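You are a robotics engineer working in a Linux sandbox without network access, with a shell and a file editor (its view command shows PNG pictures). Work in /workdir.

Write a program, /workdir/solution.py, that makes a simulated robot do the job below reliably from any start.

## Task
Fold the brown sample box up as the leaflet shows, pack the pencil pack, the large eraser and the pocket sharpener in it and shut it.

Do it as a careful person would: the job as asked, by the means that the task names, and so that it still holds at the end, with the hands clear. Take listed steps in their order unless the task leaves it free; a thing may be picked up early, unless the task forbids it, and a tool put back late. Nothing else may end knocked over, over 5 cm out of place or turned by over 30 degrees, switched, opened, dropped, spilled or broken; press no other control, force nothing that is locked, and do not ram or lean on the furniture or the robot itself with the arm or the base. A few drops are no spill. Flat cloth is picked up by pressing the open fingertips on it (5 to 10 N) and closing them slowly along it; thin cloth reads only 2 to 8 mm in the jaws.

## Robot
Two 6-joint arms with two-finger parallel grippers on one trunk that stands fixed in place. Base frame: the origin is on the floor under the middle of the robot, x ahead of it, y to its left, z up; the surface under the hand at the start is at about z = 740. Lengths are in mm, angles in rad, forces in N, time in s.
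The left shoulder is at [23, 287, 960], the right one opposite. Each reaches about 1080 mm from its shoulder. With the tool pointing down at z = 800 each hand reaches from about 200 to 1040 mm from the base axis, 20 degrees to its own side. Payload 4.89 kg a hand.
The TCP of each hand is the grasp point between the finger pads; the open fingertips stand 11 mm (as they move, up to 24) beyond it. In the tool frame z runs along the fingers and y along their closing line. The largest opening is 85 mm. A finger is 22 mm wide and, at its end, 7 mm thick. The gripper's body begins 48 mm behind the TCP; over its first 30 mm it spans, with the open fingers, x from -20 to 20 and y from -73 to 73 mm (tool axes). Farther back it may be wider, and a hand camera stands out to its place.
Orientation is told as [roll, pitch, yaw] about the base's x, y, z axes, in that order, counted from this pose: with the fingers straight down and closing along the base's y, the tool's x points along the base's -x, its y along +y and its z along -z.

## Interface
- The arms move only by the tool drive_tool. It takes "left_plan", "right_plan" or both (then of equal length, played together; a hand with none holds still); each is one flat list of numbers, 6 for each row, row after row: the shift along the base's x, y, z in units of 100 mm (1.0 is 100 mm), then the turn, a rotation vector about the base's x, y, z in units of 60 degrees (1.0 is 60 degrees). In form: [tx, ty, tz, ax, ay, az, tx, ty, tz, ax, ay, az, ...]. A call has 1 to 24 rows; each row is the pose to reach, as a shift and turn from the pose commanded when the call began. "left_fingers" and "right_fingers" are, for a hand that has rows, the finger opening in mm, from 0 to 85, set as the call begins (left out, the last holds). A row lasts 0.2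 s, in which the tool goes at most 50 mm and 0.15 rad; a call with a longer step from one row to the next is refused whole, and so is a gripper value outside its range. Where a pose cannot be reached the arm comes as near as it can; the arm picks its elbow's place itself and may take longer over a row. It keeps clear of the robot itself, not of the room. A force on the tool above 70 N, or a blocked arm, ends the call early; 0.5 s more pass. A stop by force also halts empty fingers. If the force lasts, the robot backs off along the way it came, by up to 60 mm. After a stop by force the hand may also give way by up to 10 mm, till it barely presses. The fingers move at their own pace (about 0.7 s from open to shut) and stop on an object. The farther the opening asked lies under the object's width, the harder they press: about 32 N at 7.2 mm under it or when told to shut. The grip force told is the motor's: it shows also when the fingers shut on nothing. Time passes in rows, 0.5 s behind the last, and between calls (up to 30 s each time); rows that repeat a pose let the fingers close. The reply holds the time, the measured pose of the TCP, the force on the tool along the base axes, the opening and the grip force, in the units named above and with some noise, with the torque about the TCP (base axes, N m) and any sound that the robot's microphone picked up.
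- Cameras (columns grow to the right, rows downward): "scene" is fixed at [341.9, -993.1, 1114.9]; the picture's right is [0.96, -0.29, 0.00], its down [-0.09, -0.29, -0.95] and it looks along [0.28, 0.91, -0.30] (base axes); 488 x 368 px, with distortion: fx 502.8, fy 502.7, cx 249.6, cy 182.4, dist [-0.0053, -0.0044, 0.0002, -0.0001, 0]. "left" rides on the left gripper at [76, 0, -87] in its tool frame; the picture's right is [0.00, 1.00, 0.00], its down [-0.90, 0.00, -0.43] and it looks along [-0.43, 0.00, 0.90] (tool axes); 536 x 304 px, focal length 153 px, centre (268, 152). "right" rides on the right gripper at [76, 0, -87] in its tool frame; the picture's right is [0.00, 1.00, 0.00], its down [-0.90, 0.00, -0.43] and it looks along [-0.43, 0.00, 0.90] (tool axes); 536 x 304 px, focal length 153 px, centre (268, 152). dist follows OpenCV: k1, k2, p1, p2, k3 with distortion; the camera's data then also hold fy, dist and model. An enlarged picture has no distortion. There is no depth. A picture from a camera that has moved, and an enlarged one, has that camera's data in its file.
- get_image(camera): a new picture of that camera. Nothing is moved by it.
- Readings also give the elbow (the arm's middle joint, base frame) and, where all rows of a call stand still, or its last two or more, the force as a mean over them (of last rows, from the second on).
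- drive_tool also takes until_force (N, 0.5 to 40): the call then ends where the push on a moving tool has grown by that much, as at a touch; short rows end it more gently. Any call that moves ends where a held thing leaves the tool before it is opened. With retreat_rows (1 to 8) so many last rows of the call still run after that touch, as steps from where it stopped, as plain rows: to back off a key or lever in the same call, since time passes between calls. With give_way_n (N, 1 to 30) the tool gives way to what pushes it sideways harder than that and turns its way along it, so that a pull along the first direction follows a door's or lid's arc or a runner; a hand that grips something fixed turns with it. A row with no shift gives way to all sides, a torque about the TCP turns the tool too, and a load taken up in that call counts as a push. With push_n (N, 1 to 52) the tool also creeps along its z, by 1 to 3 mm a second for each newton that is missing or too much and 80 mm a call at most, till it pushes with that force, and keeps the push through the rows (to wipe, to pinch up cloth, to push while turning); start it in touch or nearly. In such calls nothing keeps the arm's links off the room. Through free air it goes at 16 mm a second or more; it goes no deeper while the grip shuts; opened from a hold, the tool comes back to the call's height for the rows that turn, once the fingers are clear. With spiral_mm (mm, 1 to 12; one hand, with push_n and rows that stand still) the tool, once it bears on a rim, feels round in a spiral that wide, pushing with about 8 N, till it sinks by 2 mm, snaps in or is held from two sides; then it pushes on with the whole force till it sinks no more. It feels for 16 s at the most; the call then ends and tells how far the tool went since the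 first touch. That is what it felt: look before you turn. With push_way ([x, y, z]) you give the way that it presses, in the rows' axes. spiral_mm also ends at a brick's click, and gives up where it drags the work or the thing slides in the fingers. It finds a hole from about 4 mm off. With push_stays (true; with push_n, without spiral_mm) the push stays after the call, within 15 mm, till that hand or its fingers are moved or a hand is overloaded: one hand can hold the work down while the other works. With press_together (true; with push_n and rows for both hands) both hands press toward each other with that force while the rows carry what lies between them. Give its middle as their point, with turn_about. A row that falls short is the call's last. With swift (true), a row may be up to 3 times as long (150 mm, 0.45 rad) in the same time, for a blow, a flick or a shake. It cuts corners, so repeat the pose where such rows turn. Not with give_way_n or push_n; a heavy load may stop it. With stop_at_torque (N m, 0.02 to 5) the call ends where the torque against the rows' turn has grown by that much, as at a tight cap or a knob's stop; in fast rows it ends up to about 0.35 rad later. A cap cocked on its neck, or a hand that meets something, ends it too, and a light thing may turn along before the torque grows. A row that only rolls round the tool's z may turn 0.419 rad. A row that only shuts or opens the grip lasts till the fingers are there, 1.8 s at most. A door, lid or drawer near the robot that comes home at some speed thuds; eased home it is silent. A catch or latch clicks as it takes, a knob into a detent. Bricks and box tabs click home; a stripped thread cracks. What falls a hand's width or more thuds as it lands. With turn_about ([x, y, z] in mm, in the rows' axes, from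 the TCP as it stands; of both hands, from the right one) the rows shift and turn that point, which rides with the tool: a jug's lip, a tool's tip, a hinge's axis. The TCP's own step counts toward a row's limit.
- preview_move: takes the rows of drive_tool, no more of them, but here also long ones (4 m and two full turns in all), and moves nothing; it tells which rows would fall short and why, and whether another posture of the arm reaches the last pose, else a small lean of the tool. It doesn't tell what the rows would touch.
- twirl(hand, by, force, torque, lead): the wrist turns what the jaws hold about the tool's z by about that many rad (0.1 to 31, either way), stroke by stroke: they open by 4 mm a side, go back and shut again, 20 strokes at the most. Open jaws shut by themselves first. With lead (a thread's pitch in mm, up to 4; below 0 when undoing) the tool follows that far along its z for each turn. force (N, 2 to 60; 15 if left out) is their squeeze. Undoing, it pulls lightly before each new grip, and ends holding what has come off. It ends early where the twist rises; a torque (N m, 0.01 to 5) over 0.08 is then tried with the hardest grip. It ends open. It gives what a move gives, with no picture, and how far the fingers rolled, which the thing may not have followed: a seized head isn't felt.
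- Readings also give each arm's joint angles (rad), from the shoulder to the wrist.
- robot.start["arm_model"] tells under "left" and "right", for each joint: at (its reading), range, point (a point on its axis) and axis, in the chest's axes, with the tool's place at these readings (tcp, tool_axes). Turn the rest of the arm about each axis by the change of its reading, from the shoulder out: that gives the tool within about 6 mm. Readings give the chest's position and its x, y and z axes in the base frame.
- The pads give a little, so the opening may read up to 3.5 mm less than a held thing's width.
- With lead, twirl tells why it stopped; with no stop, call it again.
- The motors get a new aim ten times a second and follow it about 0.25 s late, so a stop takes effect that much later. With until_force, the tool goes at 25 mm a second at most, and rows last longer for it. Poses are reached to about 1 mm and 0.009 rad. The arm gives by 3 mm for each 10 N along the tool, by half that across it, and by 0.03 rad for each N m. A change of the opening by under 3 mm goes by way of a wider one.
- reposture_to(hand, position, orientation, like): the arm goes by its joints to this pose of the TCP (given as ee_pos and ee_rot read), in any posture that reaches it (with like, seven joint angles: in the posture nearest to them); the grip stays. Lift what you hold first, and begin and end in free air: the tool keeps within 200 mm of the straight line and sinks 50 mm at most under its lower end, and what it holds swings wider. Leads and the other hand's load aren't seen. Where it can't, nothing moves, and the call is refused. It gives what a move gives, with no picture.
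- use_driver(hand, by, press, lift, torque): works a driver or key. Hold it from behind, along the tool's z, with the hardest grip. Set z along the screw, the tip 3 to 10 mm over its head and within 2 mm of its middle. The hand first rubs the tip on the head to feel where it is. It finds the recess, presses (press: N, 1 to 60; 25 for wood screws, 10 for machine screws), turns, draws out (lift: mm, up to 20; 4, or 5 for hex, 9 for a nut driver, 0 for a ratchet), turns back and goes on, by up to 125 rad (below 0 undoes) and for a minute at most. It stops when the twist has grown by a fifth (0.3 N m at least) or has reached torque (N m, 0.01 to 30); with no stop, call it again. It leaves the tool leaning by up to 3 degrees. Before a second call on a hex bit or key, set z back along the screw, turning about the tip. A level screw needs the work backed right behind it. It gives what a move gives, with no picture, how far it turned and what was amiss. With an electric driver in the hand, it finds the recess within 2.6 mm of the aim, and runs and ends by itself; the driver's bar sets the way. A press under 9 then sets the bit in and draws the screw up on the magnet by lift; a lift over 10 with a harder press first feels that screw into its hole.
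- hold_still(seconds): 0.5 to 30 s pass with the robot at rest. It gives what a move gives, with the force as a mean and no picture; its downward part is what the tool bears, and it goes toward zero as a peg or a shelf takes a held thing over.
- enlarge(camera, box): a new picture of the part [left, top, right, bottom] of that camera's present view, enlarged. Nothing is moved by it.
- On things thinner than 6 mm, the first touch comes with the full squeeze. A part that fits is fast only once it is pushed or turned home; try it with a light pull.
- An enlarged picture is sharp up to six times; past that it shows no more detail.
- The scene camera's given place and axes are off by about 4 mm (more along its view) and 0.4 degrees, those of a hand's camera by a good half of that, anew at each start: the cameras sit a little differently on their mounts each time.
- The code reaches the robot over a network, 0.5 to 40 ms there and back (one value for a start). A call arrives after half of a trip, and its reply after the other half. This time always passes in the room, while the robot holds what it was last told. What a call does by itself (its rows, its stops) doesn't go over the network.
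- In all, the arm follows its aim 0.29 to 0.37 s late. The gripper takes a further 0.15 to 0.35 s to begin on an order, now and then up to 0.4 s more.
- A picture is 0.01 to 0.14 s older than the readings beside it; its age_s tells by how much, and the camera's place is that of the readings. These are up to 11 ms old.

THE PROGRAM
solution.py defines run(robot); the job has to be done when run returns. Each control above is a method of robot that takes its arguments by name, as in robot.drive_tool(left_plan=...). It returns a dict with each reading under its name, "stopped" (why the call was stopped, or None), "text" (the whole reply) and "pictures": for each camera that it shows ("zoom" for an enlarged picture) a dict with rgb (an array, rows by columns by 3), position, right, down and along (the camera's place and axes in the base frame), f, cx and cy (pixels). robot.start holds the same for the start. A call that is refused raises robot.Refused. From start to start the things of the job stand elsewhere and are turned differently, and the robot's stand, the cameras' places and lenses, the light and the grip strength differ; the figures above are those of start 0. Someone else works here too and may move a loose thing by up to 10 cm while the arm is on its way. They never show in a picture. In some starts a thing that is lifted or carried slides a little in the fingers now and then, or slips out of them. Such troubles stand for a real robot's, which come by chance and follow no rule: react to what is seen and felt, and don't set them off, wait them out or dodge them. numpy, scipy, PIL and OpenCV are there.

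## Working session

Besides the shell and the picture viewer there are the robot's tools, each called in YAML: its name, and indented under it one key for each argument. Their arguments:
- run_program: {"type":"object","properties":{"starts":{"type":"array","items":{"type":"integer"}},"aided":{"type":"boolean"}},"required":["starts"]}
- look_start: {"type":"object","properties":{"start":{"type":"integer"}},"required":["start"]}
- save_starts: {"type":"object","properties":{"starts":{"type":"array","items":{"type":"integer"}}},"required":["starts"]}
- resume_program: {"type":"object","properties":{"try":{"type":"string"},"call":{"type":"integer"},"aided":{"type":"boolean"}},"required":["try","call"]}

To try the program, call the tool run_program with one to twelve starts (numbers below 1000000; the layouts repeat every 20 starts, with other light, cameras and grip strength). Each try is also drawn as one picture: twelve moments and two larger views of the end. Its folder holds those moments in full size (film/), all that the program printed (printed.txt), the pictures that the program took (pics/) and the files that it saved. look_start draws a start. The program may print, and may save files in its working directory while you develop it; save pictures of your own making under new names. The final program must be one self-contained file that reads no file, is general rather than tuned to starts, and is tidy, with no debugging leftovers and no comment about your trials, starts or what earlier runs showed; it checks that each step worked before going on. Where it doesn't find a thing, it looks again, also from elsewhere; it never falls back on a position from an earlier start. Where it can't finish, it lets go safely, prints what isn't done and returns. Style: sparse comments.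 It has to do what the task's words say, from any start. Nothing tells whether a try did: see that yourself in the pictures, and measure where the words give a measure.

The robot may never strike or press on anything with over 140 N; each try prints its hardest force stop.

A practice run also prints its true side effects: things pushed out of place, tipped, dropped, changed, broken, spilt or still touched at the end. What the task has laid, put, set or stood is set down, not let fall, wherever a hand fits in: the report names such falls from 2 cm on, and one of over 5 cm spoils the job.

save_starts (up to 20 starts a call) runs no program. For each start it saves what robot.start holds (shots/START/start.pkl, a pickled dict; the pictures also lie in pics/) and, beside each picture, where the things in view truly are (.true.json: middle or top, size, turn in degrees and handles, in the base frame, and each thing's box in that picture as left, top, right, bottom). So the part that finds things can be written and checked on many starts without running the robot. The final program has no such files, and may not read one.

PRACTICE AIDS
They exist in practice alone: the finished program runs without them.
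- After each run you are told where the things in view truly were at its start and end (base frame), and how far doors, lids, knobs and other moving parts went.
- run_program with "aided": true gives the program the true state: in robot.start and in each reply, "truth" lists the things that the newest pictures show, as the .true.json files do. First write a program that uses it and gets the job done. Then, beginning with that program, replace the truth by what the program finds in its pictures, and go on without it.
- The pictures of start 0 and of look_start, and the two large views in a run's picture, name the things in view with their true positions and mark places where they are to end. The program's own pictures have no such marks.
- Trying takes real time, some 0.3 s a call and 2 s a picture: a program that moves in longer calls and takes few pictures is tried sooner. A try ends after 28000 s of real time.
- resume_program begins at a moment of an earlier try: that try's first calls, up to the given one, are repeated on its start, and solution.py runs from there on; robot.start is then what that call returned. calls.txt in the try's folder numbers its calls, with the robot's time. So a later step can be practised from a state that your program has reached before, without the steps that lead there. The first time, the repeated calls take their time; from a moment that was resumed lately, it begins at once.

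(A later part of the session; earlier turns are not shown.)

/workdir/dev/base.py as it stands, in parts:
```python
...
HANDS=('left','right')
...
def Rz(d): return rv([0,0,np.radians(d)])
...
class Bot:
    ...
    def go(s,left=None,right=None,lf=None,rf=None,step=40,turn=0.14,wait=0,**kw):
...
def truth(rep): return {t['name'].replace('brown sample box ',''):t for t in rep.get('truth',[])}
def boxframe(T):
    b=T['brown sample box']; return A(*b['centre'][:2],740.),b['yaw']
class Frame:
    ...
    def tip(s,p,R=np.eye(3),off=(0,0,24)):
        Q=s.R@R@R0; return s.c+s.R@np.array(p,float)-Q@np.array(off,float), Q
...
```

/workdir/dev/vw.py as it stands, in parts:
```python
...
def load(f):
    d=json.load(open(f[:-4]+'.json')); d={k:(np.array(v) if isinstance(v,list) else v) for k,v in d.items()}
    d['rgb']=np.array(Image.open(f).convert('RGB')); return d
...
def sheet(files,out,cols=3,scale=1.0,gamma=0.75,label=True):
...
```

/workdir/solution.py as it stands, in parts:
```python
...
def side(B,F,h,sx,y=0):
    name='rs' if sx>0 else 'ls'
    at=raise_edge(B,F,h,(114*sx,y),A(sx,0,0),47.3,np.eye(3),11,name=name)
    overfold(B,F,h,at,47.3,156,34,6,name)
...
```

```bash
cd /workdir
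python3 - <<'E'
import pickle,json,glob,numpy as np
from scipy.spatial.transform import Rotation as Rot
for s in range(20):
    d=pickle.load(open(f'shots/{s}/start.pkl','rb'))
    T={}
    for f in glob.glob(f'shots/{s}/pics/*.true.json'):
        j=json.load(open(f))
        for t in (j if isinstance(j,list) else j['things']): T[t['name']]=t
    b=T['brown sample box']; c=np.array(b['centre'][:2]); a=np.radians(b['yaw']); R=np.array([[np.cos(a),np.sin(a)],[-np.sin(a),np.cos(a)]])
    o=f"{s:2d} box {c[0]:.0f},{c[1]:.0f},{b['centre'][2]:.0f} y{b['yaw']:.0f} |"
    for n in ('pencil pack','large eraser','pocket sharpener','leaflet'):
        if n in T:
            q=R@(np.array(T[n]['centre'][:2])-c); o+=f" {n.split()[-1][:4]} ({q[0]:.0f},{q[1]:.0f}) y{T[n]['yaw']-b['yaw']:.0f}"
            if n=='leaflet': o+=f" abs{T[n]['centre'][:2]} {T[n]['yaw']}"
    print(o, 'L',np.round(d['left_ee_pos']).astype(int).tolist(),'R',np.round(d['right_ee_pos']).astype(int).tolist())
print(T['leaflet']); print([k for k in T if 'box' not in k]); print({k:(v if k!='rgb' else v.shape) for k,v in d['pictures']['left'].items()})
print([ (s,[ (c,p.get('model'),p['rgb'].shape[:2],round(p['f'])) for c,p in pickle.load(open(f'shots/{s}/start.pkl','rb'))['pictures'].items()]) for s in range(0,20,4)])
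E
python3 - <<'E'
import sys; sys.path.insert(0,'/workdir/dev')
from vw import *
sheet([f'/workdir/shots/{s}/pics/000_{c}.png' for s in (0,1,2,3,4,6) for c in ('left','right','scene')],'/workdir/view/v.png',3,0.9)
E
```

```text
 0 box 554,-138,741 y-26 | pack (209,-246) y77 eras (-35,361) y186 shar (-163,430) y6 L [541, 146, 998] R [694, -322, 1011]
 1 box 626,-71,741 y24 | pack (-82,-329) y-33 eras (284,321) y142 shar (133,345) y-73 L [626, 202, 1024] R [645, -313, 1001]
 2 box 649,-95,741 y15 | pack (9,-299) y-75 eras (162,354) y-111 shar (339,338) y-170 L [729, 280, 974] R [661, -222, 1068]
 3 box 484,117,741 y-1 | pack (44,-397) y-63 eras (-138,388) y-97 shar (-69,421) y162 leaf (307,-53) y-92 abs[790.0, 59.0] -93.0 L [489, 515, 1047] R [560, 26, 1023]
 4 box 650,-115,741 y36 | pack (-192,-257) y-167 eras (165,382) y-185 shar (381,182) y-160 L [620, 166, 1050] R [618, -240, 1004]
 5 box 582,-106,741 y-2 | pack (93,-356) y132 eras (80,402) y-173 shar (289,414) y29 L [648, 187, 1009] R [660, -283, 1068]
 6 box 465,18,741 y-13 | pack (189,-244) y21 eras (-168,344) y89 shar (87,423) y-16 L [506, 387, 1038] R [555, -77, 1023]
 7 box 725,-123,741 y5 | pack (-99,-311) y45 eras (1,437) y-41 shar (106,435) y-9 L [691, 245, 973] R [637, -245, 988]
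 8 box 493,-74,741 y-4 | pack (114,-361) y-173 eras (-159,334) y-46 shar (8,442) y14 L [524, 198, 999] R [617, -313, 1042]
 9 box 595,-208,741 y22 | pack (-93,-295) y103 eras (80,437) y-22 shar (217,333) y-189 L [550, 109, 1070] R [600, -445, 998]
10 box 598,-125,741 y-5 | pack (143,-350) y67 eras (122,370) y134 shar (-157,376) y-101 L [529, 184, 1054] R [687, -352, 1022]
11 box 705,-56,741 y22 | pack (-122,-287) y-191 eras (-13,377) y-197 shar (106,417) y71 L [522, 205, 1075] R [591, -180, 1014]
12 box 591,-71,741 y10 | pack (170,-341) y13 eras (254,285) y-97 shar (52,411) y92 L [510, 232, 1057] R [531, -180, 1057]
13 box 591,-110,741 y-3 | pack (-24,-338) y-68 eras (150,455) y22 shar (212,384) y15 L [527, 190, 1023] R [532, -276, 1035]
14 box 605,-81,741 y-4 | pack (206,-283) y60 eras (20,414) y154 shar (79,497) y-170 L [666, 262, 982] R [610, -178, 1013]
15 box 581,89,741 y-15 | pack (98,-390) y51 eras (-230,297) y-153 shar (-48,447) y192 L [553, 508, 1057] R [548, -120, 1073]
16 box 591,-147,741 y11 | pack (22,-298) y-113 eras (49,421) y115 shar (146,385) y-186 L [584, 190, 1011] R [600, -256, 1059]
17 box 562,1,741 y-8 | pack (37,-367) y2 eras (-210,240) y-100 shar (93,389) y-153 L [534, 299, 1053] R [628, -209, 1041]
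18 box 609,-36,741 y20 | pack (-41,-356) y133 eras (215,244) y51 shar (23,400) y-161 L [588, 303, 1074] R [529, -186, 999]
19 box 713,-54,741 y5 | pack (-33,-272) y2 eras (131,472) y2 shar (-104,387) y-153 L [658, 272, 1013] R [536, -163, 1061]Traceback (most recent call last):
  File "<stdin>", line 16, in <module>
KeyError: 'leaflet'
```

View /workdir/view/v.png

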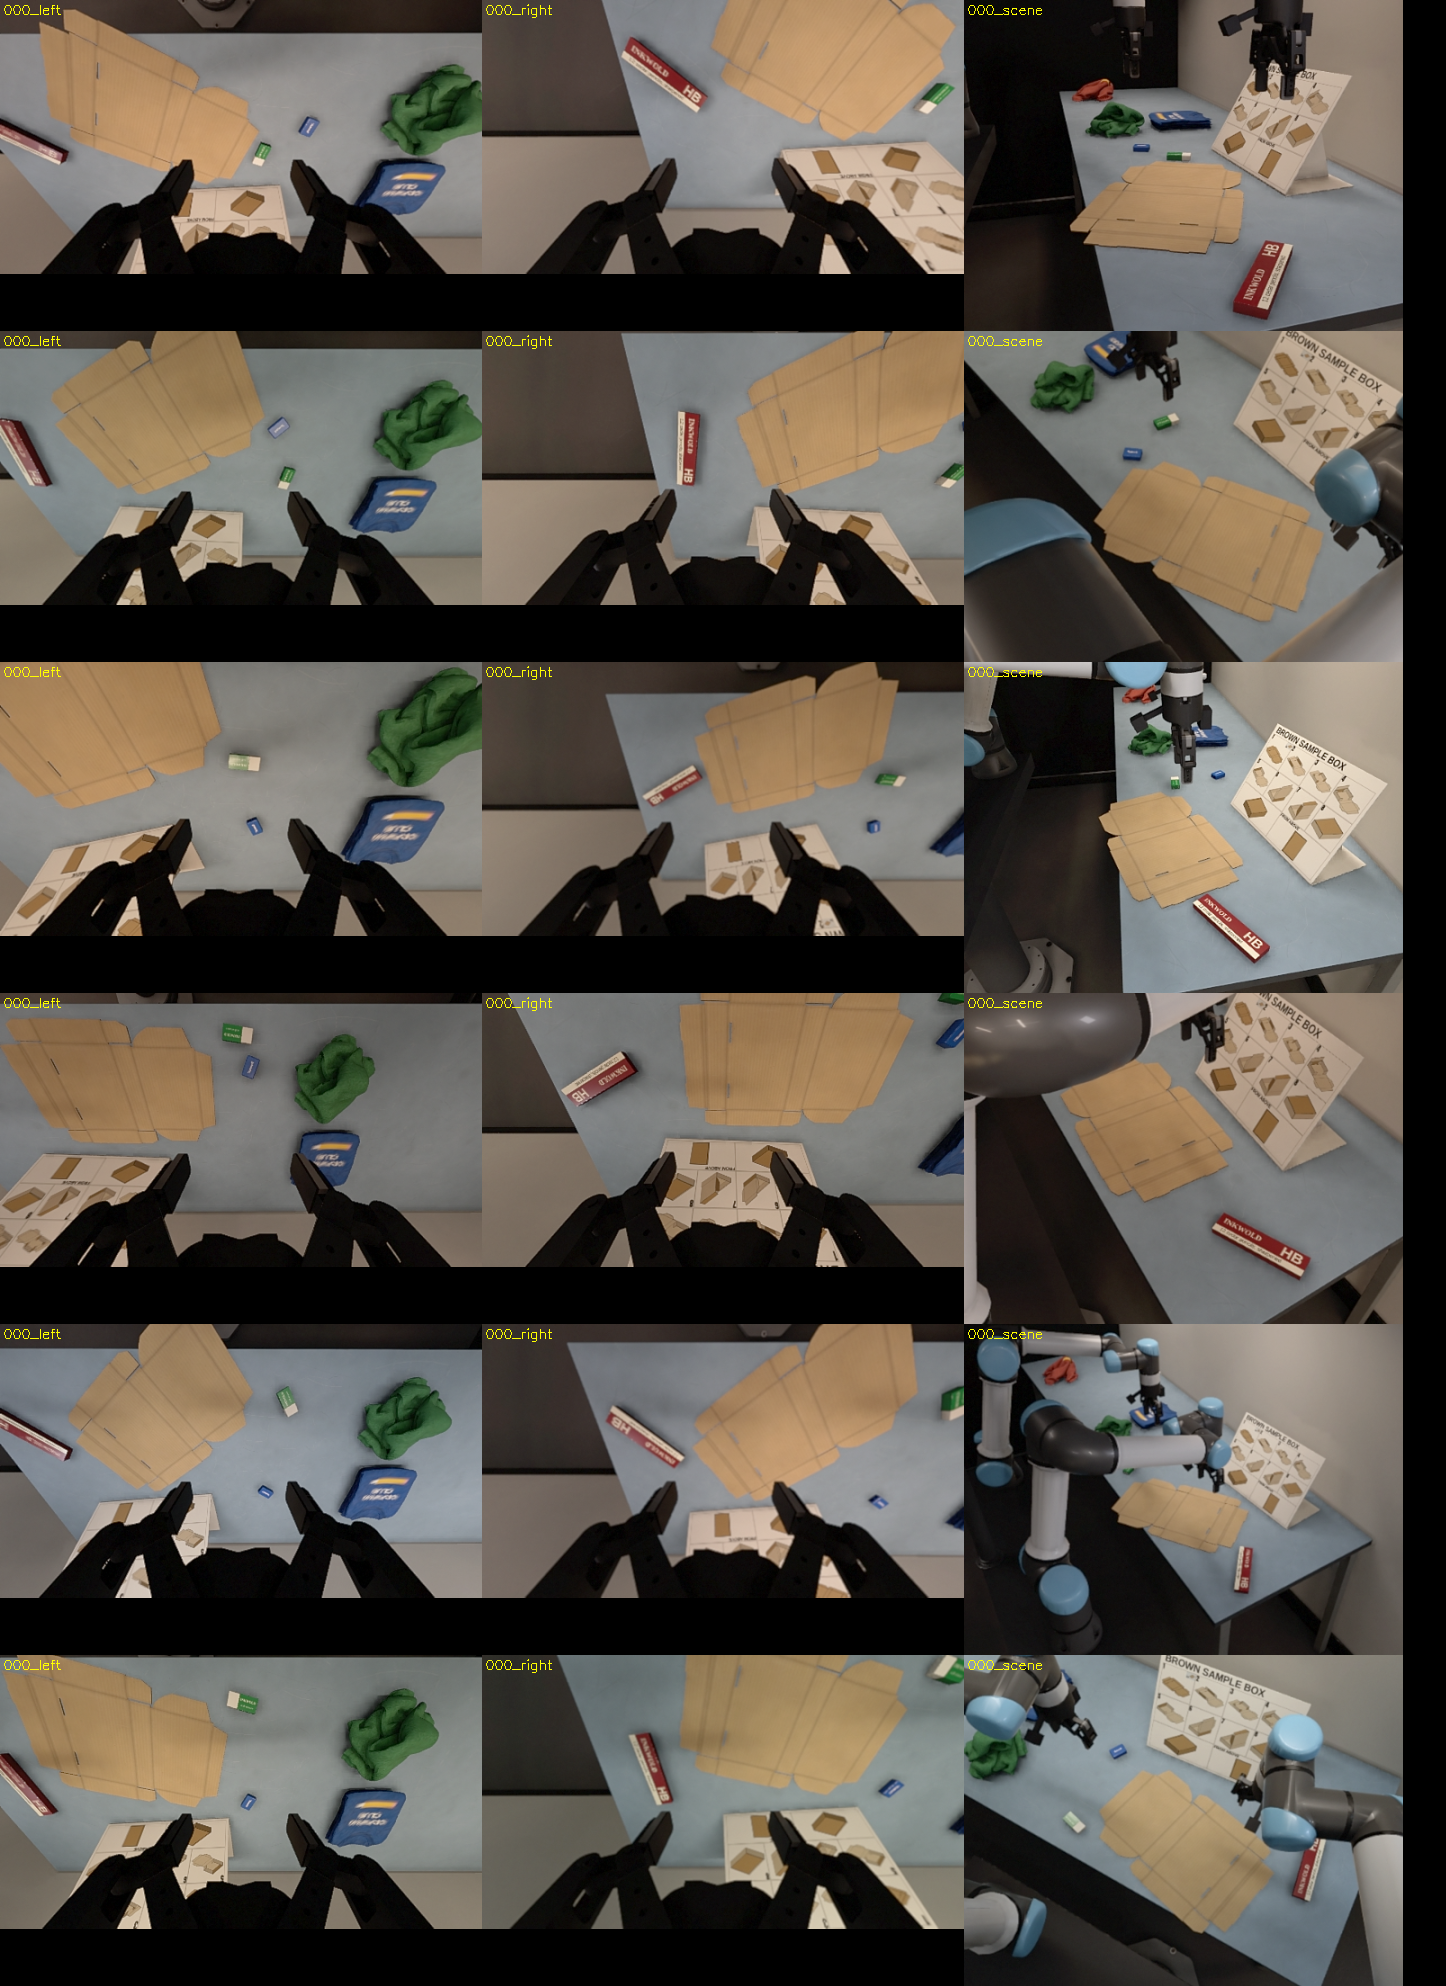

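```bash
cd /workdir
cat > dev/e27.py <<'E'
def run(robot):
    B=Bot(robot); T=truth(robot.start); F=Frame(*boxframe(T)); out=[]
    def pics(tag,box=(0,0,536,304)):
        for h in HANDS:
            r=robot.enlarge(camera=h,box=list(box)); p=dict(r['pictures']['zoom']); out.append((tag,h,p,r['truth']))
    B.go(left=F.tip((0,240,270)),right=F.tip((0,-130,270)),lf=85,rf=85,wait=1); pics('a')
    B.go(left=F.tip((0,190,270),Rz(-90)),right=F.tip((0,-70,270),Rz(90)),wait=1); pics('b')
    W=Frame((0,0,740),0)
    for n in ('large eraser','pocket sharpener'):
        B.go(left=W.tip((*T[n]['centre'][:2],120),Rz(-20)),right=W.tip((*T['pencil pack']['centre'][:2],150),Rz(20 if n[0]=='l' else 60)),wait=1)
        pics(n,(118,20,418,200))
    pickle.dump((out,robot.start['truth']),open('looks.pkl','wb'))
E
cat dev/base.py dev/e27.py > solution.py
```

```text
(no output)
```

run_program:
  starts: [0,1,2,3,4,6,7,8,9,15]
  aided: true

```text
start 0: the program ran to its end; ended at 11 s after 12 calls; force stops 0; side effects: none; picture: runs/039_start0/film.png
truly, at the start (base frame, mm): brown sample box middle [554.0, -138.0, 741.0], turned -26.0 degrees; pencil pack middle [634.0, -451.0, 748.0], turned 51.0 degrees; brown sample box inside top [555.0, -137.0, 743.0], turned -26.0 degrees; large eraser middle [681.0, 202.0, 748.0], turned 160.0 degrees; pocket sharpener middle [596.0, 320.0, 749.0], turned -20.0 degrees; brown sample box left lid wing middle [531.0, 106.0, 741.0], turned to 0.0 degrees (shut 90.0, open 0.0); brown sample box right front ear middle [632.0, -295.0, 741.0], turned to -0.0 degrees (shut 90.0, open 0.0); brown sample box lid middle [644.0, 47.0, 741.0], turned to 0.0 degrees (shut 90.0, open 0.0); brown sample box left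 back ear middle [476.0, 17.0, 741.0], turned to 0.0 degrees (shut 90.0, open 0.0); brown sample box lid flap middle [686.0, 134.0, 741.0], turned to 0.0 degrees (shut 90.0, open 0.0); brown sample box right side middle [679.0, -198.0, 741.0], turned to 0.0 degrees (shut 90.0, open 0.0); brown sample box back wall middle [600.0, -43.0, 741.0], turned to -0.0 degrees (shut 90.0, open 0.0); brown sample box front wall middle [508.0, -233.0, 741.0], turned to -0.0 degrees (shut 90.0, open 0.0); brown sample box wall top middle [496.0, -258.0, 741.0], turned to -0.0 degrees (shut 90.0, open 0.0); brown sample box inner wall middle [484.0, -282.0, 741.0], turned to -0.0 degrees (shut 90.0, open 0.0); brown sample box right back ear middle [724.0, -104.0, 741.0], turned to 0.0 degrees (shut 90.0, open 0.0)
truly, at the end (base frame, mm): brown sample box middle [554.0, -138.0, 741.0], turned -26.0 degrees; pencil pack middle [634.0, -451.0, 748.0], turned 51.0 degrees; brown sample box inside top [555.0, -137.0, 743.0], turned -26.0 degrees; large eraser middle [681.0, 202.0, 748.0], turned 160.0 degrees; pocket sharpener middle [596.0, 320.0, 749.0], turned -20.0 degrees; brown sample box right front ear middle [632.0, -295.0, 741.0], turned to -0.0 degrees (shut 90.0, open 0.0); brown sample box lid flap middle [686.0, 134.0, 741.0], turned to 0.0 degrees (shut 90.0, open 0.0); brown sample box left lid wing middle [531.0, 106.0, 741.0], turned to 0.0 degrees (shut 90.0, open 0.0); brown sample box inner wall middle [484.0, -282.0, 741.0], turned to -0.0 degrees (shut 90.0, open 0.0); brown sample box wall top middle [496.0, -258.0, 741.0], turned to -0.0 degrees (shut 90.0, open 0.0); green t-shirt middle [559.0, 593.0, 773.0]; brown sample box front wall middle [508.0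, -233.0, 741.0], turned to -0.0 degrees (shut 90.0, open 0.0); brown sample box right side middle [679.0, -198.0, 741.0], turned to 0.0 degrees (shut 90.0, open 0.0); brown sample box lid middle [644.0, 47.0, 741.0], turned to 0.0 degrees (shut 90.0, open 0.0); brown sample box left back ear middle [476.0, 17.0, 741.0], turned to 0.0 degrees (shut 90.0, open 0.0); brown sample box back wall middle [600.0, -43.0, 741.0], turned to -0.0 degrees (shut 90.0, open 0.0)
truly, parts that move: brown sample box left lid wing turns from 90 (shut) to 0 (open) degrees: 0 at the start, 0 to 0 on the way, 0 at the end; brown sample box right front ear turns from 90 (shut) to 0 (open) degrees: -0 at the start, -0 to -0 on the way, -0 at the end; brown sample box lid turns from 90 (shut) to 0 (open) degrees: 0 at the start, 0 to 0 on the way, 0 at the end; brown sample box left back ear turns from 90 (shut) to 0 (open) degrees: 0 at the start, 0 to 0 on the way, 0 at the end; brown sample box lid flap turns from 90 (shut) to 0 (open) degrees: 0 at the start, 0 to 0 on the way, 0 at the end; brown sample box right side turns from 90 (shut) to 0 (open) degrees: 0 at the start, 0 to 0 on the way, 0 at the end; brown sample box back wall turns from 90 (shut) to 0 (open) degrees: -0 at the start, -0 to -0 on the way, -0 at the end; brown sample box front wall turns from 90 (shut) to 0 (open) degrees: -0 at the start, -0 to -0 on the way, -0 at the end

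start 1: the program ran to its end; ended at 10 s after 12 calls; force stops 0; side effects: none; picture: runs/039_start1/film.png
truly, at the start (base frame, mm): brown sample box middle [626.0, -71.0, 741.0], turned 24.0 degrees; pencil pack middle [685.0, -405.0, 748.0], turned -9.0 degrees; brown sample box inside top [625.0, -69.0, 743.0], turned 24.0 degrees; large eraser middle [755.0, 338.0, 748.0], turned 166.0 degrees; pocket sharpener middle [607.0, 298.0, 749.0], turned -49.0 degrees; brown sample box inner wall middle [691.0, -217.0, 741.0], turned to -0.0 degrees (shut 90.0, open 0.0); brown sample box right lid wing middle [658.0, 172.0, 741.0], turned to 0.0 degrees (shut 90.0, open 0.0); brown sample box wall top middle [680.0, -193.0, 741.0], turned to -0.0 degrees (shut 90.0, open 0.0); brown sample box left front ear middle [543.0, -225.0, 741.0], turned to -0.0 degrees (shut 90.0, open 0.0); brown sample box front wall middle [669.0, -168.0, 741.0], turned to -0.0 degrees (shut 90.0, open 0.0); brown sample box lid middle [542.0, 118.0, 741.0], turned to -0.0 degrees (shut 90.0, open 0.0); brown sample box lid flap middle [504.0, 206.0, 741.0], turned to 0.0 degrees (shut 90.0, open 0.0); brown sample box right back ear middle [710.0, 81.0, 741.0], turned to 0.0 degrees (shut 90.0, open 0.0); brown sample box back wall middle [583.0, 26.0, 741.0], turned to -0.0 degrees (shut 90.0, open 0.0); brown sample box left side middle [500.0, -127.0, 741.0], turned to 0.0 degrees (shut 90.0, open 0.0); brown sample box right front ear middle [796.0, -113.0, 741.0], turned to -0.0 degrees (shut 90.0, open 0.0)
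truly, at the end (base frame, mm): brown sample box middle [626.0, -71.0, 741.0], turned 24.0 degrees; pencil pack middle [685.0, -405.0, 748.0], turned -9.0 degrees; brown sample box inside top [625.0, -69.0, 743.0], turned 24.0 degrees; large eraser middle [755.0, 338.0, 748.0], turned 166.0 degrees; pocket sharpener middle [607.0, 298.0, 749.0], turned -49.0 degrees; brown sample box right lid wing middle [658.0, 172.0, 741.0], turned to 0.0 degrees (shut 90.0, open 0.0); brown sample box lid flap middle [504.0, 206.0, 741.0], turned to 0.0 degrees (shut 90.0, open 0.0); brown sample box lid middle [542.0, 118.0, 741.0], turned to -0.0 degrees (shut 90.0, open 0.0); brown sample box inner wall middle [691.0, -217.0, 741.0], turned to -0.0 degrees (shut 90.0, open 0.0); brown sample box wall top middle [680.0, -193.0, 741.0], turned to -0.0 degrees (shut 90.0, open 0.0); brown sample box right back ear middle [710.0, 81.0, 741.0], turned to 0.0 degrees (shut 90.0, open 0.0); brown sample box left front ear middle [543.0, -225.0, 741.0], turned to -0.0 degrees (shut 90.0, open 0.0); brown sample box front wall middle [669.0, -168.0, 741.0], turned to -0.0 degrees (shut 90.0, open 0.0); brown sample box back wall middle [583.0, 26.0, 741.0], turned to -0.0 degrees (shut 90.0, open 0.0); brown sample box left lid wing middle [424.0, 69.0, 741.0], turned to 0.0 degrees (shut 90.0, open 0.0); brown sample box right front ear middle [796.0, -113.0, 741.0], turned to -0.0 degrees (shut 90.0, open 0.0)
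truly, parts that move: brown sample box inner wall turns from 90 (shut) to 0 (open) degrees: -0 at the start, -0 to -0 on the way, -0 at the end; brown sample box right lid wing turns from 90 (shut) to 0 (open) degrees: 0 at the start, 0 to 0 on the way, 0 at the end; brown sample box wall top turns from 90 (shut) to 0 (open) degrees: -0 at the start, -0 to -0 on the way, -0 at the end; brown sample box left front ear turns from 90 (shut) to 0 (open) degrees: -0 at the start, -0 to -0 on the way, -0 at the end; brown sample box front wall turns from 90 (shut) to 0 (open) degrees: -0 at the start, -0 to -0 on the way, -0 at the end; brown sample box lid turns from 90 (shut) to 0 (open) degrees: -0 at the start, -0 to -0 on the way, -0 at the end; brown sample box lid flap turns from 90 (shut) to 0 (open) degrees: 0 at the start, 0 to 0 on the way, 0 at the end; brown sample box right back ear turns from 90 (shut) to 0 (open) degrees: 0 at the start, 0 to 0 on the way, 0 at the end

start 2: the program ran to its end; ended at 11 s after 12 calls; force stops 0; side effects: none; picture: runs/039_start2/film.png
truly, at the start (base frame, mm): brown sample box middle [649.0, -95.0, 741.0], turned 15.0 degrees; pencil pack middle [735.0, -382.0, 748.0], turned -60.0 degrees; brown sample box inside top [648.0, -93.0, 743.0], turned 15.0 degrees; large eraser middle [714.0, 289.0, 748.0], turned -96.0 degrees; pocket sharpener middle [889.0, 319.0, 749.0], turned -155.0 degrees; brown sample box right lid wing middle [716.0, 141.0, 741.0], turned to 0.0 degrees (shut 90.0, open 0.0); brown sample box lid flap middle [568.0, 197.0, 741.0], turned to 0.0 degrees (shut 90.0, open 0.0); brown sample box lid middle [594.0, 104.0, 741.0], turned to -0.0 degrees (shut 90.0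, open 0.0); brown sample box wall top middle [684.0, -223.0, 741.0], turned to -0.0 degrees (shut 90.0, open 0.0); brown sample box front wall middle [677.0, -197.0, 741.0], turned to -0.0 degrees (shut 90.0, open 0.0); brown sample box inner wall middle [691.0, -249.0, 741.0], turned to -0.0 degrees (shut 90.0, open 0.0); brown sample box right back ear middle [754.0, 44.0, 741.0], turned to 0.0 degrees (shut 90.0, open 0.0); brown sample box left front ear middle [544.0, -235.0, 741.0], turned to -0.0 degrees (shut 90.0, open 0.0); brown sample box right front ear middle [810.0, -161.0, 741.0], turned to -0.0 degrees (shut 90.0, open 0.0); brown sample box left side middle [516.0, -131.0, 741.0], turned to 0.0 degrees (shut 90.0, open 0.0); brown sample box back wall middle [621.0, 7.0, 741.0], turned to -0.0 degrees (shut 90.0, open 0.0)
truly, at the end (base frame, mm): brown sample box middle [649.0, -95.0, 741.0], turned 15.0 degrees; pencil pack middle [735.0, -382.0, 748.0], turned -60.0 degrees; brown sample box inside top [648.0, -93.0, 743.0], turned 15.0 degrees; large eraser middle [714.0, 289.0, 748.0], turned -96.0 degrees; pocket sharpener middle [889.0, 319.0, 749.0], turned -155.0 degrees; brown sample box inner wall middle [691.0, -249.0, 741.0], turned to -0.0 degrees (shut 90.0, open 0.0); brown sample box wall top middle [684.0, -223.0, 741.0], turned to -0.0 degrees (shut 90.0, open 0.0); brown sample box front wall middle [677.0, -197.0, 741.0], turned to -0.0 degrees (shut 90.0, open 0.0); brown sample box right lid wing middle [716.0, 141.0, 741.0], turned to 0.0 degrees (shut 90.0, open 0.0); brown sample box right front ear middle [810.0, -161.0, 741.0], turned to -0.0 degrees (shut 90.0, open 0.0); brown sample box left front ear middle [544.0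, -235.0, 741.0], turned to -0.0 degrees (shut 90.0, open 0.0); brown sample box right back ear middle [754.0, 44.0, 741.0], turned to 0.0 degrees (shut 90.0, open 0.0); brown sample box lid flap middle [568.0, 197.0, 741.0], turned to 0.0 degrees (shut 90.0, open 0.0); brown sample box right side middle [782.0, -58.0, 741.0], turned to 0.0 degrees (shut 90.0, open 0.0); brown sample box left side middle [516.0, -131.0, 741.0], turned to 0.0 degrees (shut 90.0, open 0.0); folded blue t-shirt middle [910.0, 685.0, 771.0], turned -89.0 degrees
truly, parts that move: brown sample box right lid wing turns from 90 (shut) to 0 (open) degrees: 0 at the start, 0 to 0 on the way, 0 at the end; brown sample box lid flap turns from 90 (shut) to 0 (open) degrees: 0 at the start, 0 to 0 on the way, 0 at the end; brown sample box lid turns from 90 (shut) to 0 (open) degrees: -0 at the start, -0 to -0 on the way, -0 at the end; brown sample box wall top turns from 90 (shut) to 0 (open) degrees: -0 at the start, -0 to -0 on the way, -0 at the end; brown sample box front wall turns from 90 (shut) to 0 (open) degrees: -0 at the start, -0 to -0 on the way, -0 at the end; brown sample box inner wall turns from 90 (shut) to 0 (open) degrees: -0 at the start, -0 to -0 on the way, -0 at the end; brown sample box right back ear turns from 90 (shut) to 0 (open) degrees: 0 at the start, 0 to 0 on the way, 0 at the end; brown sample box left front ear turns from 90 (shut) to 0 (open) degrees: -0 at the start, -0 to -0 on the way, -0 at the end

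start 3: the program ran to its end; ended at 10 s after 12 calls; force stops 0; side effects: none; picture: runs/039_start3/film.png
truly, at the start (base frame, mm): brown sample box middle [484.0, 117.0, 741.0], turned -1.0 degrees; pencil pack middle [521.0, -281.0, 748.0], turned -64.0 degrees; brown sample box inside top [484.0, 118.0, 743.0], turned -1.0 degrees; large eraser middle [353.0, 507.0, 748.0], turned -98.0 degrees; pocket sharpener middle [422.0, 539.0, 749.0], turned 161.0 degrees; brown sample box right front ear middle [620.0, 7.0, 741.0], turned to -0.0 degrees (shut 90.0, open 0.0); brown sample box front wall middle [482.0, 11.0, 741.0], turned to -0.0 degrees (shut 90.0, open 0.0); brown sample box wall top middle [482.0, -17.0, 741.0], turned to -0.0 degrees (shut 90.0, open 0.0); brown sample box inner wall middle [481.0, -43.0, 741.0], turned to -0.0 degrees (shut 90.0, open 0.0); leaflet middle [790.0, 59.0, 873.0], turned -93.0 degrees; brown sample box right side middle [622.0, 114.0, 741.0], turned to 0.0 degrees (shut 90.0, open 0.0); brown sample box lid flap middle [489.0, 419.0, 741.0], turned to 0.0 degrees (shut 90.0, open 0.0); brown sample box right back ear middle [624.0, 220.0, 741.0], turned to 0.0 degrees (shut 90.0, open 0.0); brown sample box back wall middle [486.0, 222.0, 741.0], turned to -0.0 degrees (shut 90.0, open 0.0); brown sample box left front ear middle [344.0, 12.0, 741.0], turned to -0.0 degrees (shut 90.0, open 0.0); green t-shirt middle [459.0, 743.0, 773.0]
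truly, at the end (base frame, mm): brown sample box middle [484.0, 117.0, 741.0], turned -1.0 degrees; pencil pack middle [521.0, -281.0, 748.0], turned -64.0 degrees; brown sample box inside top [484.0, 118.0, 743.0], turned -1.0 degrees; large eraser middle [353.0, 507.0, 748.0], turned -98.0 degrees; pocket sharpener middle [422.0, 539.0, 749.0], turned 161.0 degrees; brown sample box lid flap middle [489.0, 419.0, 741.0], turned to 0.0 degrees (shut 90.0, open 0.0); green t-shirt middle [459.0, 743.0, 773.0]; brown sample box left lid wing middle [360.0, 328.0, 741.0], turned to 0.0 degrees (shut 90.0, open 0.0); brown sample box lid middle [488.0, 323.0, 741.0], turned to 0.0 degrees (shut 90.0, open 0.0); brown sample box inner wall middle [481.0, -43.0, 741.0], turned to -0.0 degrees (shut 90.0, open 0.0); brown sample box wall top middle [482.0, -17.0, 741.0], turned to -0.0 degrees (shut 90.0, open 0.0); brown sample box right lid wing middle [616.0, 324.0, 741.0], turned to 0.0 degrees (shut 90.0, open 0.0); brown sample box front wall middle [482.0, 11.0, 741.0], turned to -0.0 degrees (shut 90.0, open 0.0); brown sample box right front ear middle [620.0, 7.0, 741.0], turned to -0.0 degrees (shut 90.0, open 0.0); brown sample box back wall middle [486.0, 222.0, 741.0], turned to -0.0 degrees (shut 90.0, open 0.0); brown sample box left back ear middle [348.0, 224.0, 741.0], turned to 0.0 degrees (shut 90.0, open 0.0)
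truly, parts that move: brown sample box right front ear turns from 90 (shut) to 0 (open) degrees: -0 at the start, -0 to -0 on the way, -0 at the end; brown sample box front wall turns from 90 (shut) to 0 (open) degrees: -0 at the start, -0 to -0 on the way, -0 at the end; brown sample box wall top turns from 90 (shut) to 0 (open) degrees: -0 at the start, -0 to -0 on the way, -0 at the end; brown sample box inner wall turns from 90 (shut) to 0 (open) degrees: -0 at the start, -0 to -0 on the way, -0 at the end; brown sample box right side turns from 90 (shut) to 0 (open) degrees: 0 at the start, 0 to 0 on the way, 0 at the end; brown sample box lid flap turns from 90 (shut) to 0 (open) degrees: 0 at the start, 0 to 0 on the way, 0 at the end; brown sample box right back ear turns from 90 (shut) to 0 (open) degrees: 0 at the start, 0 to 0 on the way, 0 at the end; brown sample box back wall turns from 90 (shut) to 0 (open) degrees: -0 at the start, -0 to -0 on the way, -0 at the end

start 4: the program ran to its end; ended at 12 s after 12 calls; force stops 0; side effects: none; picture: runs/039_start4/film.png
truly, at the start (base frame, mm): brown sample box middle [650.0, -115.0, 741.0], turned 36.0 degrees; pencil pack middle [646.0, -436.0, 748.0], turned -131.0 degrees; brown sample box inside top [649.0, -113.0, 743.0], turned 36.0 degrees; large eraser middle [559.0, 291.0, 748.0], turned -149.0 degrees; pocket sharpener middle [851.0, 256.0, 749.0], turned -124.0 degrees; brown sample box left front ear middle [601.0, -283.0, 741.0], turned to -0.0 degrees (shut 90.0, open 0.0); brown sample box left side middle [538.0, -196.0, 741.0], turned to 0.0 degrees (shut 90.0, open 0.0); brown sample box front wall middle [712.0, -201.0, 741.0], turned to -0.0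 degrees (shut 90.0, open 0.0); brown sample box wall top middle [728.0, -223.0, 741.0], turned to -0.0 degrees (shut 90.0, open 0.0); brown sample box inner wall middle [744.0, -244.0, 741.0], turned to -0.0 degrees (shut 90.0, open 0.0); brown sample box right lid wing middle [631.0, 130.0, 741.0], turned to 0.0 degrees (shut 90.0, open 0.0); brown sample box left back ear middle [477.0, -111.0, 741.0], turned to 0.0 degrees (shut 90.0, open 0.0); brown sample box back wall middle [588.0, -29.0, 741.0], turned to -0.0 degrees (shut 90.0, open 0.0); brown sample box right back ear middle [700.0, 51.0, 741.0], turned to 0.0 degrees (shut 90.0, open 0.0); brown sample box lid middle [529.0, 52.0, 741.0], turned to -0.0 degrees (shut 90.0, open 0.0); brown sample box lid flap middle [473.0, 130.0, 741.0], turned to 0.0 degrees (shut 90.0, open 0.0)
truly, at the end (base frame, mm): brown sample box middle [650.0, -115.0, 741.0], turned 36.0 degrees; pencil pack middle [646.0, -436.0, 748.0], turned -131.0 degrees; brown sample box inside top [649.0, -113.0, 743.0], turned 36.0 degrees; large eraser middle [559.0, 291.0, 748.0], turned -149.0 degrees; pocket sharpener middle [851.0, 256.0, 749.0], turned -124.0 degrees; brown sample box left front ear middle [601.0, -283.0, 741.0], turned to -0.0 degrees (shut 90.0, open 0.0); brown sample box inner wall middle [744.0, -244.0, 741.0], turned to -0.0 degrees (shut 90.0, open 0.0); brown sample box wall top middle [728.0, -223.0, 741.0], turned to -0.0 degrees (shut 90.0, open 0.0); brown sample box right lid wing middle [631.0, 130.0, 741.0], turned to 0.0 degrees (shut 90.0, open 0.0); brown sample box right back ear middle [700.0, 51.0, 741.0], turned to 0.0 degrees (shut 90.0, open 0.0); brown sample box front wall middle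 [712.0, -201.0, 741.0], turned to -0.0 degrees (shut 90.0, open 0.0); brown sample box left side middle [538.0, -196.0, 741.0], turned to 0.0 degrees (shut 90.0, open 0.0); brown sample box right side middle [762.0, -34.0, 741.0], turned to 0.0 degrees (shut 90.0, open 0.0); folded blue t-shirt middle [860.0, 635.0, 771.0], turned -89.0 degrees; brown sample box right front ear middle [825.0, -121.0, 741.0], turned to -0.0 degrees (shut 90.0, open 0.0); brown sample box left back ear middle [477.0, -111.0, 741.0], turned to 0.0 degrees (shut 90.0, open 0.0)
truly, parts that move: brown sample box left front ear turns from 90 (shut) to 0 (open) degrees: -0 at the start, -0 to -0 on the way, -0 at the end; brown sample box left side turns from 90 (shut) to 0 (open) degrees: 0 at the start, 0 to 0 on the way, 0 at the end; brown sample box front wall turns from 90 (shut) to 0 (open) degrees: -0 at the start, -0 to -0 on the way, -0 at the end; brown sample box wall top turns from 90 (shut) to 0 (open) degrees: -0 at the start, -0 to -0 on the way, -0 at the end; brown sample box inner wall turns from 90 (shut) to 0 (open) degrees: -0 at the start, -0 to -0 on the way, -0 at the end; brown sample box right lid wing turns from 90 (shut) to 0 (open) degrees: 0 at the start, 0 to 0 on the way, 0 at the end; brown sample box left back ear turns from 90 (shut) to 0 (open) degrees: 0 at the start, 0 to 0 on the way, 0 at the end; brown sample box back wall turns from 90 (shut) to 0 (open) degrees: -0 at the start, -0 to -0 on the way, -0 at the end

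start 6: the program ran to its end; ended at 10 s after 12 calls; force stops 0; side effects: none; picture: runs/039_start6/film.png
truly, at the start (base frame, mm): brown sample box middle [465.0, 18.0, 741.0], turned -13.0 degrees; pencil pack middle [594.0, -262.0, 748.0], turned 8.0 degrees; brown sample box inside top [465.0, 19.0, 743.0], turned -13.0 degrees; large eraser middle [379.0, 391.0, 748.0], turned 76.0 degrees; pocket sharpener middle [645.0, 411.0, 749.0], turned -29.0 degrees; brown sample box right front ear middle [575.0, -118.0, 741.0], turned to -0.0 degrees (shut 90.0, open 0.0); brown sample box right side middle [600.0, -14.0, 741.0], turned to 0.0 degrees (shut 90.0, open 0.0); brown sample box front wall middle [441.0, -86.0, 741.0], turned to -0.0 degrees (shut 90.0, open 0.0); brown sample box lid flap middle [533.0, 312.0, 741.0], turned to 0.0 degrees (shut 90.0, open 0.0); brown sample box wall top middle [435.0, -112.0, 741.0], turned to -0.0 degrees (shut 90.0, open 0.0); brown sample box inner wall middle [429.0, -138.0, 741.0], turned to -0.0 degrees (shut 90.0, open 0.0); brown sample box right back ear middle [623.0, 89.0, 741.0], turned to 0.0 degrees (shut 90.0, open 0.0); brown sample box lid middle [512.0, 218.0, 741.0], turned to 0.0 degrees (shut 90.0, open 0.0); brown sample box left lid wing middle [388.0, 250.0, 741.0], turned to 0.0 degrees (shut 90.0, open 0.0); brown sample box back wall middle [489.0, 121.0, 741.0], turned to -0.0 degrees (shut 90.0, open 0.0); brown sample box left front ear middle [306.0, -56.0, 741.0], turned to -0.0 degrees (shut 90.0, open 0.0)
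truly, at the end (base frame, mm): brown sample box middle [465.0, 18.0, 741.0], turned -13.0 degrees; pencil pack middle [594.0, -262.0, 748.0], turned 8.0 degrees; brown sample box inside top [465.0, 19.0, 743.0], turned -13.0 degrees; large eraser middle [379.0, 391.0, 748.0], turned 76.0 degrees; pocket sharpener middle [645.0, 411.0, 749.0], turned -29.0 degrees; brown sample box lid flap middle [533.0, 312.0, 741.0], turned to 0.0 degrees (shut 90.0, open 0.0); brown sample box right front ear middle [575.0, -118.0, 741.0], turned to -0.0 degrees (shut 90.0, open 0.0); brown sample box right lid wing middle [637.0, 193.0, 741.0], turned to 0.0 degrees (shut 90.0, open 0.0); brown sample box inner wall middle [429.0, -138.0, 741.0], turned to -0.0 degrees (shut 90.0, open 0.0); brown sample box lid middle [512.0, 218.0, 741.0], turned to 0.0 degrees (shut 90.0, open 0.0); brown sample box wall top middle [435.0, -112.0, 741.0], turned to -0.0 degrees (shut 90.0, open 0.0); brown sample box front wall middle [441.0, -86.0, 741.0], turned to -0.0 degrees (shut 90.0, open 0.0); brown sample box right side middle [600.0, -14.0, 741.0], turned to 0.0 degrees (shut 90.0, open 0.0); leaflet middle [819.0, 142.0, 873.0], turned -86.0 degrees; brown sample box left lid wing middle [388.0, 250.0, 741.0], turned to 0.0 degrees (shut 90.0, open 0.0); brown sample box right back ear middle [623.0, 89.0, 741.0], turned to 0.0 degrees (shut 90.0, open 0.0)
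truly, parts that move: brown sample box right front ear turns from 90 (shut) to 0 (open) degrees: -0 at the start, -0 to -0 on the way, -0 at the end; brown sample box right side turns from 90 (shut) to 0 (open) degrees: 0 at the start, 0 to 0 on the way, 0 at the end; brown sample box front wall turns from 90 (shut) to 0 (open) degrees: -0 at the start, -0 to -0 on the way, -0 at the end; brown sample box lid flap turns from 90 (shut) to 0 (open) degrees: 0 at the start, 0 to 0 on the way, 0 at the end; brown sample box wall top turns from 90 (shut) to 0 (open) degrees: -0 at the start, -0 to -0 on the way, -0 at the end; brown sample box inner wall turns from 90 (shut) to 0 (open) degrees: -0 at the start, -0 to -0 on the way, -0 at the end; brown sample box right back ear turns from 90 (shut) to 0 (open) degrees: 0 at the start, 0 to 0 on the way, 0 at the end; brown sample box lid turns from 90 (shut) to 0 (open) degrees: 0 at the start, 0 to 0 on the way, 0 at the end

start 7: the program ran to its end; ended at 10 s after 12 calls; force stops 0; side effects: none; picture: runs/039_start7/film.png
truly, at the start (base frame, mm): brown sample box middle [725.0, -123.0, 741.0], turned 5.0 degrees; pencil pack middle [653.0, -441.0, 748.0], turned 50.0 degrees; brown sample box inside top [725.0, -121.0, 743.0], turned 5.0 degrees; large eraser middle [688.0, 312.0, 748.0], turned -36.0 degrees; pocket sharpener middle [793.0, 320.0, 749.0], turned -4.0 degrees; brown sample box lid flap middle [699.0, 179.0, 741.0], turned to 0.0 degrees (shut 90.0, open 0.0); brown sample box left front ear middle [597.0, -242.0, 741.0], turned to -0.0 degrees (shut 90.0, open 0.0); brown sample box front wall middle [735.0, -228.0, 741.0], turned to -0.0 degrees (shut 90.0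, open 0.0); brown sample box wall top middle [737.0, -255.0, 741.0], turned to -0.0 degrees (shut 90.0, open 0.0); brown sample box inner wall middle [740.0, -282.0, 741.0], turned to -0.0 degrees (shut 90.0, open 0.0); brown sample box left side middle [588.0, -135.0, 741.0], turned to 0.0 degrees (shut 90.0, open 0.0); brown sample box lid middle [707.0, 83.0, 741.0], turned to 0.0 degrees (shut 90.0, open 0.0); brown sample box left lid wing middle [579.0, 75.0, 741.0], turned to 0.0 degrees (shut 90.0, open 0.0); brown sample box right lid wing middle [834.0, 97.0, 741.0], turned to 0.0 degrees (shut 90.0, open 0.0); brown sample box left back ear middle [579.0, -30.0, 741.0], turned to 0.0 degrees (shut 90.0, open 0.0); brown sample box right front ear middle [872.0, -217.0, 741.0], turned to -0.0 degrees (shut 90.0, open 0.0)
truly, at the end (base frame, mm): brown sample box middle [725.0, -123.0, 741.0], turned 5.0 degrees; pencil pack middle [653.0, -441.0, 748.0], turned 50.0 degrees; brown sample box inside top [725.0, -121.0, 743.0], turned 5.0 degrees; large eraser middle [688.0, 312.0, 748.0], turned -36.0 degrees; pocket sharpener middle [793.0, 320.0, 749.0], turned -4.0 degrees; brown sample box lid flap middle [699.0, 179.0, 741.0], turned to 0.0 degrees (shut 90.0, open 0.0); brown sample box inner wall middle [740.0, -282.0, 741.0], turned to -0.0 degrees (shut 90.0, open 0.0); brown sample box wall top middle [737.0, -255.0, 741.0], turned to -0.0 degrees (shut 90.0, open 0.0); brown sample box right lid wing middle [834.0, 97.0, 741.0], turned to 0.0 degrees (shut 90.0, open 0.0); brown sample box left front ear middle [597.0, -242.0, 741.0], turned to -0.0 degrees (shut 90.0, open 0.0); brown sample box front wall middle [735.0, -228.0, 741.0],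 turned to -0.0 degrees (shut 90.0, open 0.0); brown sample box lid middle [707.0, 83.0, 741.0], turned to 0.0 degrees (shut 90.0, open 0.0); green t-shirt middle [659.0, 593.0, 773.0]; folded blue t-shirt middle [910.0, 635.0, 771.0], turned -89.0 degrees; brown sample box left lid wing middle [579.0, 75.0, 741.0], turned to 0.0 degrees (shut 90.0, open 0.0); brown sample box left side middle [588.0, -135.0, 741.0], turned to 0.0 degrees (shut 90.0, open 0.0)
truly, parts that move: brown sample box lid flap turns from 90 (shut) to 0 (open) degrees: 0 at the start, 0 to 0 on the way, 0 at the end; brown sample box left front ear turns from 90 (shut) to 0 (open) degrees: -0 at the start, -0 to -0 on the way, -0 at the end; brown sample box front wall turns from 90 (shut) to 0 (open) degrees: -0 at the start, -0 to -0 on the way, -0 at the end; brown sample box wall top turns from 90 (shut) to 0 (open) degrees: -0 at the start, -0 to -0 on the way, -0 at the end; brown sample box inner wall turns from 90 (shut) to 0 (open) degrees: -0 at the start, -0 to -0 on the way, -0 at the end; brown sample box left side turns from 90 (shut) to 0 (open) degrees: 0 at the start, 0 to 0 on the way, 0 at the end; brown sample box lid turns from 90 (shut) to 0 (open) degrees: 0 at the start, 0 to 0 on the way, 0 at the end; brown sample box left lid wing turns from 90 (shut) to 0 (open) degrees: 0 at the start, 0 to 0 on the way, 0 at the end

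start 8: the program ran to its end; ended at 10 s after 12 calls; force stops 0; side effects: none; picture: runs/039_start8/film.png
truly, at the start (base frame, mm): brown sample box middle [493.0, -74.0, 741.0], turned -4.0 degrees; pencil pack middle [582.0, -442.0, 748.0], turned -177.0 degrees; brown sample box inside top [494.0, -72.0, 743.0], turned -4.0 degrees; large eraser middle [358.0, 270.0, 748.0], turned -50.0 degrees; pocket sharpener middle [532.0, 366.0, 749.0], turned 10.0 degrees; brown sample box lid flap middle [515.0, 228.0, 741.0], turned to 0.0 degrees (shut 90.0, open 0.0); brown sample box lid middle [508.0, 132.0, 741.0], turned to 0.0 degrees (shut 90.0, open 0.0); brown sample box right lid wing middle [636.0, 126.0, 741.0], turned to 0.0 degrees (shut 90.0, open 0.0); brown sample box left lid wing middle [381.0, 144.0, 741.0], turned to 0.0 degrees (shut 90.0, open 0.0); brown sample box back wall middle [501.0, 32.0, 741.0], turned to -0.0 degrees (shut 90.0, open 0.0); brown sample box right front ear middle [623.0, -191.0, 741.0], turned to -0.0 degrees (shut 90.0, open 0.0); brown sample box right back ear middle [639.0, 21.0, 741.0], turned to 0.0 degrees (shut 90.0, open 0.0); brown sample box inner wall middle [482.0, -233.0, 741.0], turned to -0.0 degrees (shut 90.0, open 0.0); brown sample box left back ear middle [363.0, 41.0, 741.0], turned to 0.0 degrees (shut 90.0, open 0.0); brown sample box wall top middle [484.0, -207.0, 741.0], turned to -0.0 degrees (shut 90.0, open 0.0); brown sample box front wall middle [486.0, -179.0, 741.0], turned to -0.0 degrees (shut 90.0, open 0.0)
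truly, at the end (base frame, mm): brown sample box middle [493.0, -74.0, 741.0], turned -4.0 degrees; pencil pack middle [582.0, -442.0, 748.0], turned -177.0 degrees; brown sample box inside top [494.0, -72.0, 743.0], turned -4.0 degrees; large eraser middle [358.0, 270.0, 748.0], turned -50.0 degrees; pocket sharpener middle [532.0, 366.0, 749.0], turned 10.0 degrees; brown sample box lid flap middle [515.0, 228.0, 741.0], turned to 0.0 degrees (shut 90.0, open 0.0); green t-shirt middle [459.0, 593.0, 773.0]; brown sample box lid middle [508.0, 132.0, 741.0], turned to 0.0 degrees (shut 90.0, open 0.0); brown sample box inner wall middle [482.0, -233.0, 741.0], turned to -0.0 degrees (shut 90.0, open 0.0); brown sample box right lid wing middle [636.0, 126.0, 741.0], turned to 0.0 degrees (shut 90.0, open 0.0); brown sample box left lid wing middle [381.0, 144.0, 741.0], turned to 0.0 degrees (shut 90.0, open 0.0); brown sample box right front ear middle [623.0, -191.0, 741.0], turned to -0.0 degrees (shut 90.0, open 0.0); brown sample box wall top middle [484.0, -207.0, 741.0], turned to -0.0 degrees (shut 90.0, open 0.0); brown sample box front wall middle [486.0, -179.0, 741.0], turned to -0.0 degrees (shut 90.0, open 0.0); folded blue t-shirt middle [710.0, 636.0, 771.0], turned -89.0 degrees; folded blue t-shirt middle [720.0, 640.0, 750.0], turned -91.0 degrees
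truly, parts that move: brown sample box lid flap turns from 90 (shut) to 0 (open) degrees: 0 at the start, 0 to 0 on the way, 0 at the end; brown sample box lid turns from 90 (shut) to 0 (open) degrees: 0 at the start, 0 to 0 on the way, 0 at the end; brown sample box right lid wing turns from 90 (shut) to 0 (open) degrees: 0 at the start, 0 to 0 on the way, 0 at the end; brown sample box left lid wing turns from 90 (shut) to 0 (open) degrees: 0 at the start, 0 to 0 on the way, 0 at the end; brown sample box back wall turns from 90 (shut) to 0 (open) degrees: -0 at the start, -0 to -0 on the way, -0 at the end; brown sample box right front ear turns from 90 (shut) to 0 (open) degrees: -0 at the start, -0 to -0 on the way, -0 at the end; brown sample box right back ear turns from 90 (shut) to 0 (open) degrees: 0 at the start, 0 to 0 on the way, 0 at the end; brown sample box inner wall turns from 90 (shut) to 0 (open) degrees: -0 at the start, -0 to -0 on the way, -0 at the end

start 9: the program ran to its end; ended at 10 s after 12 calls; force stops 0; side effects: none; picture: runs/039_start9/film.png
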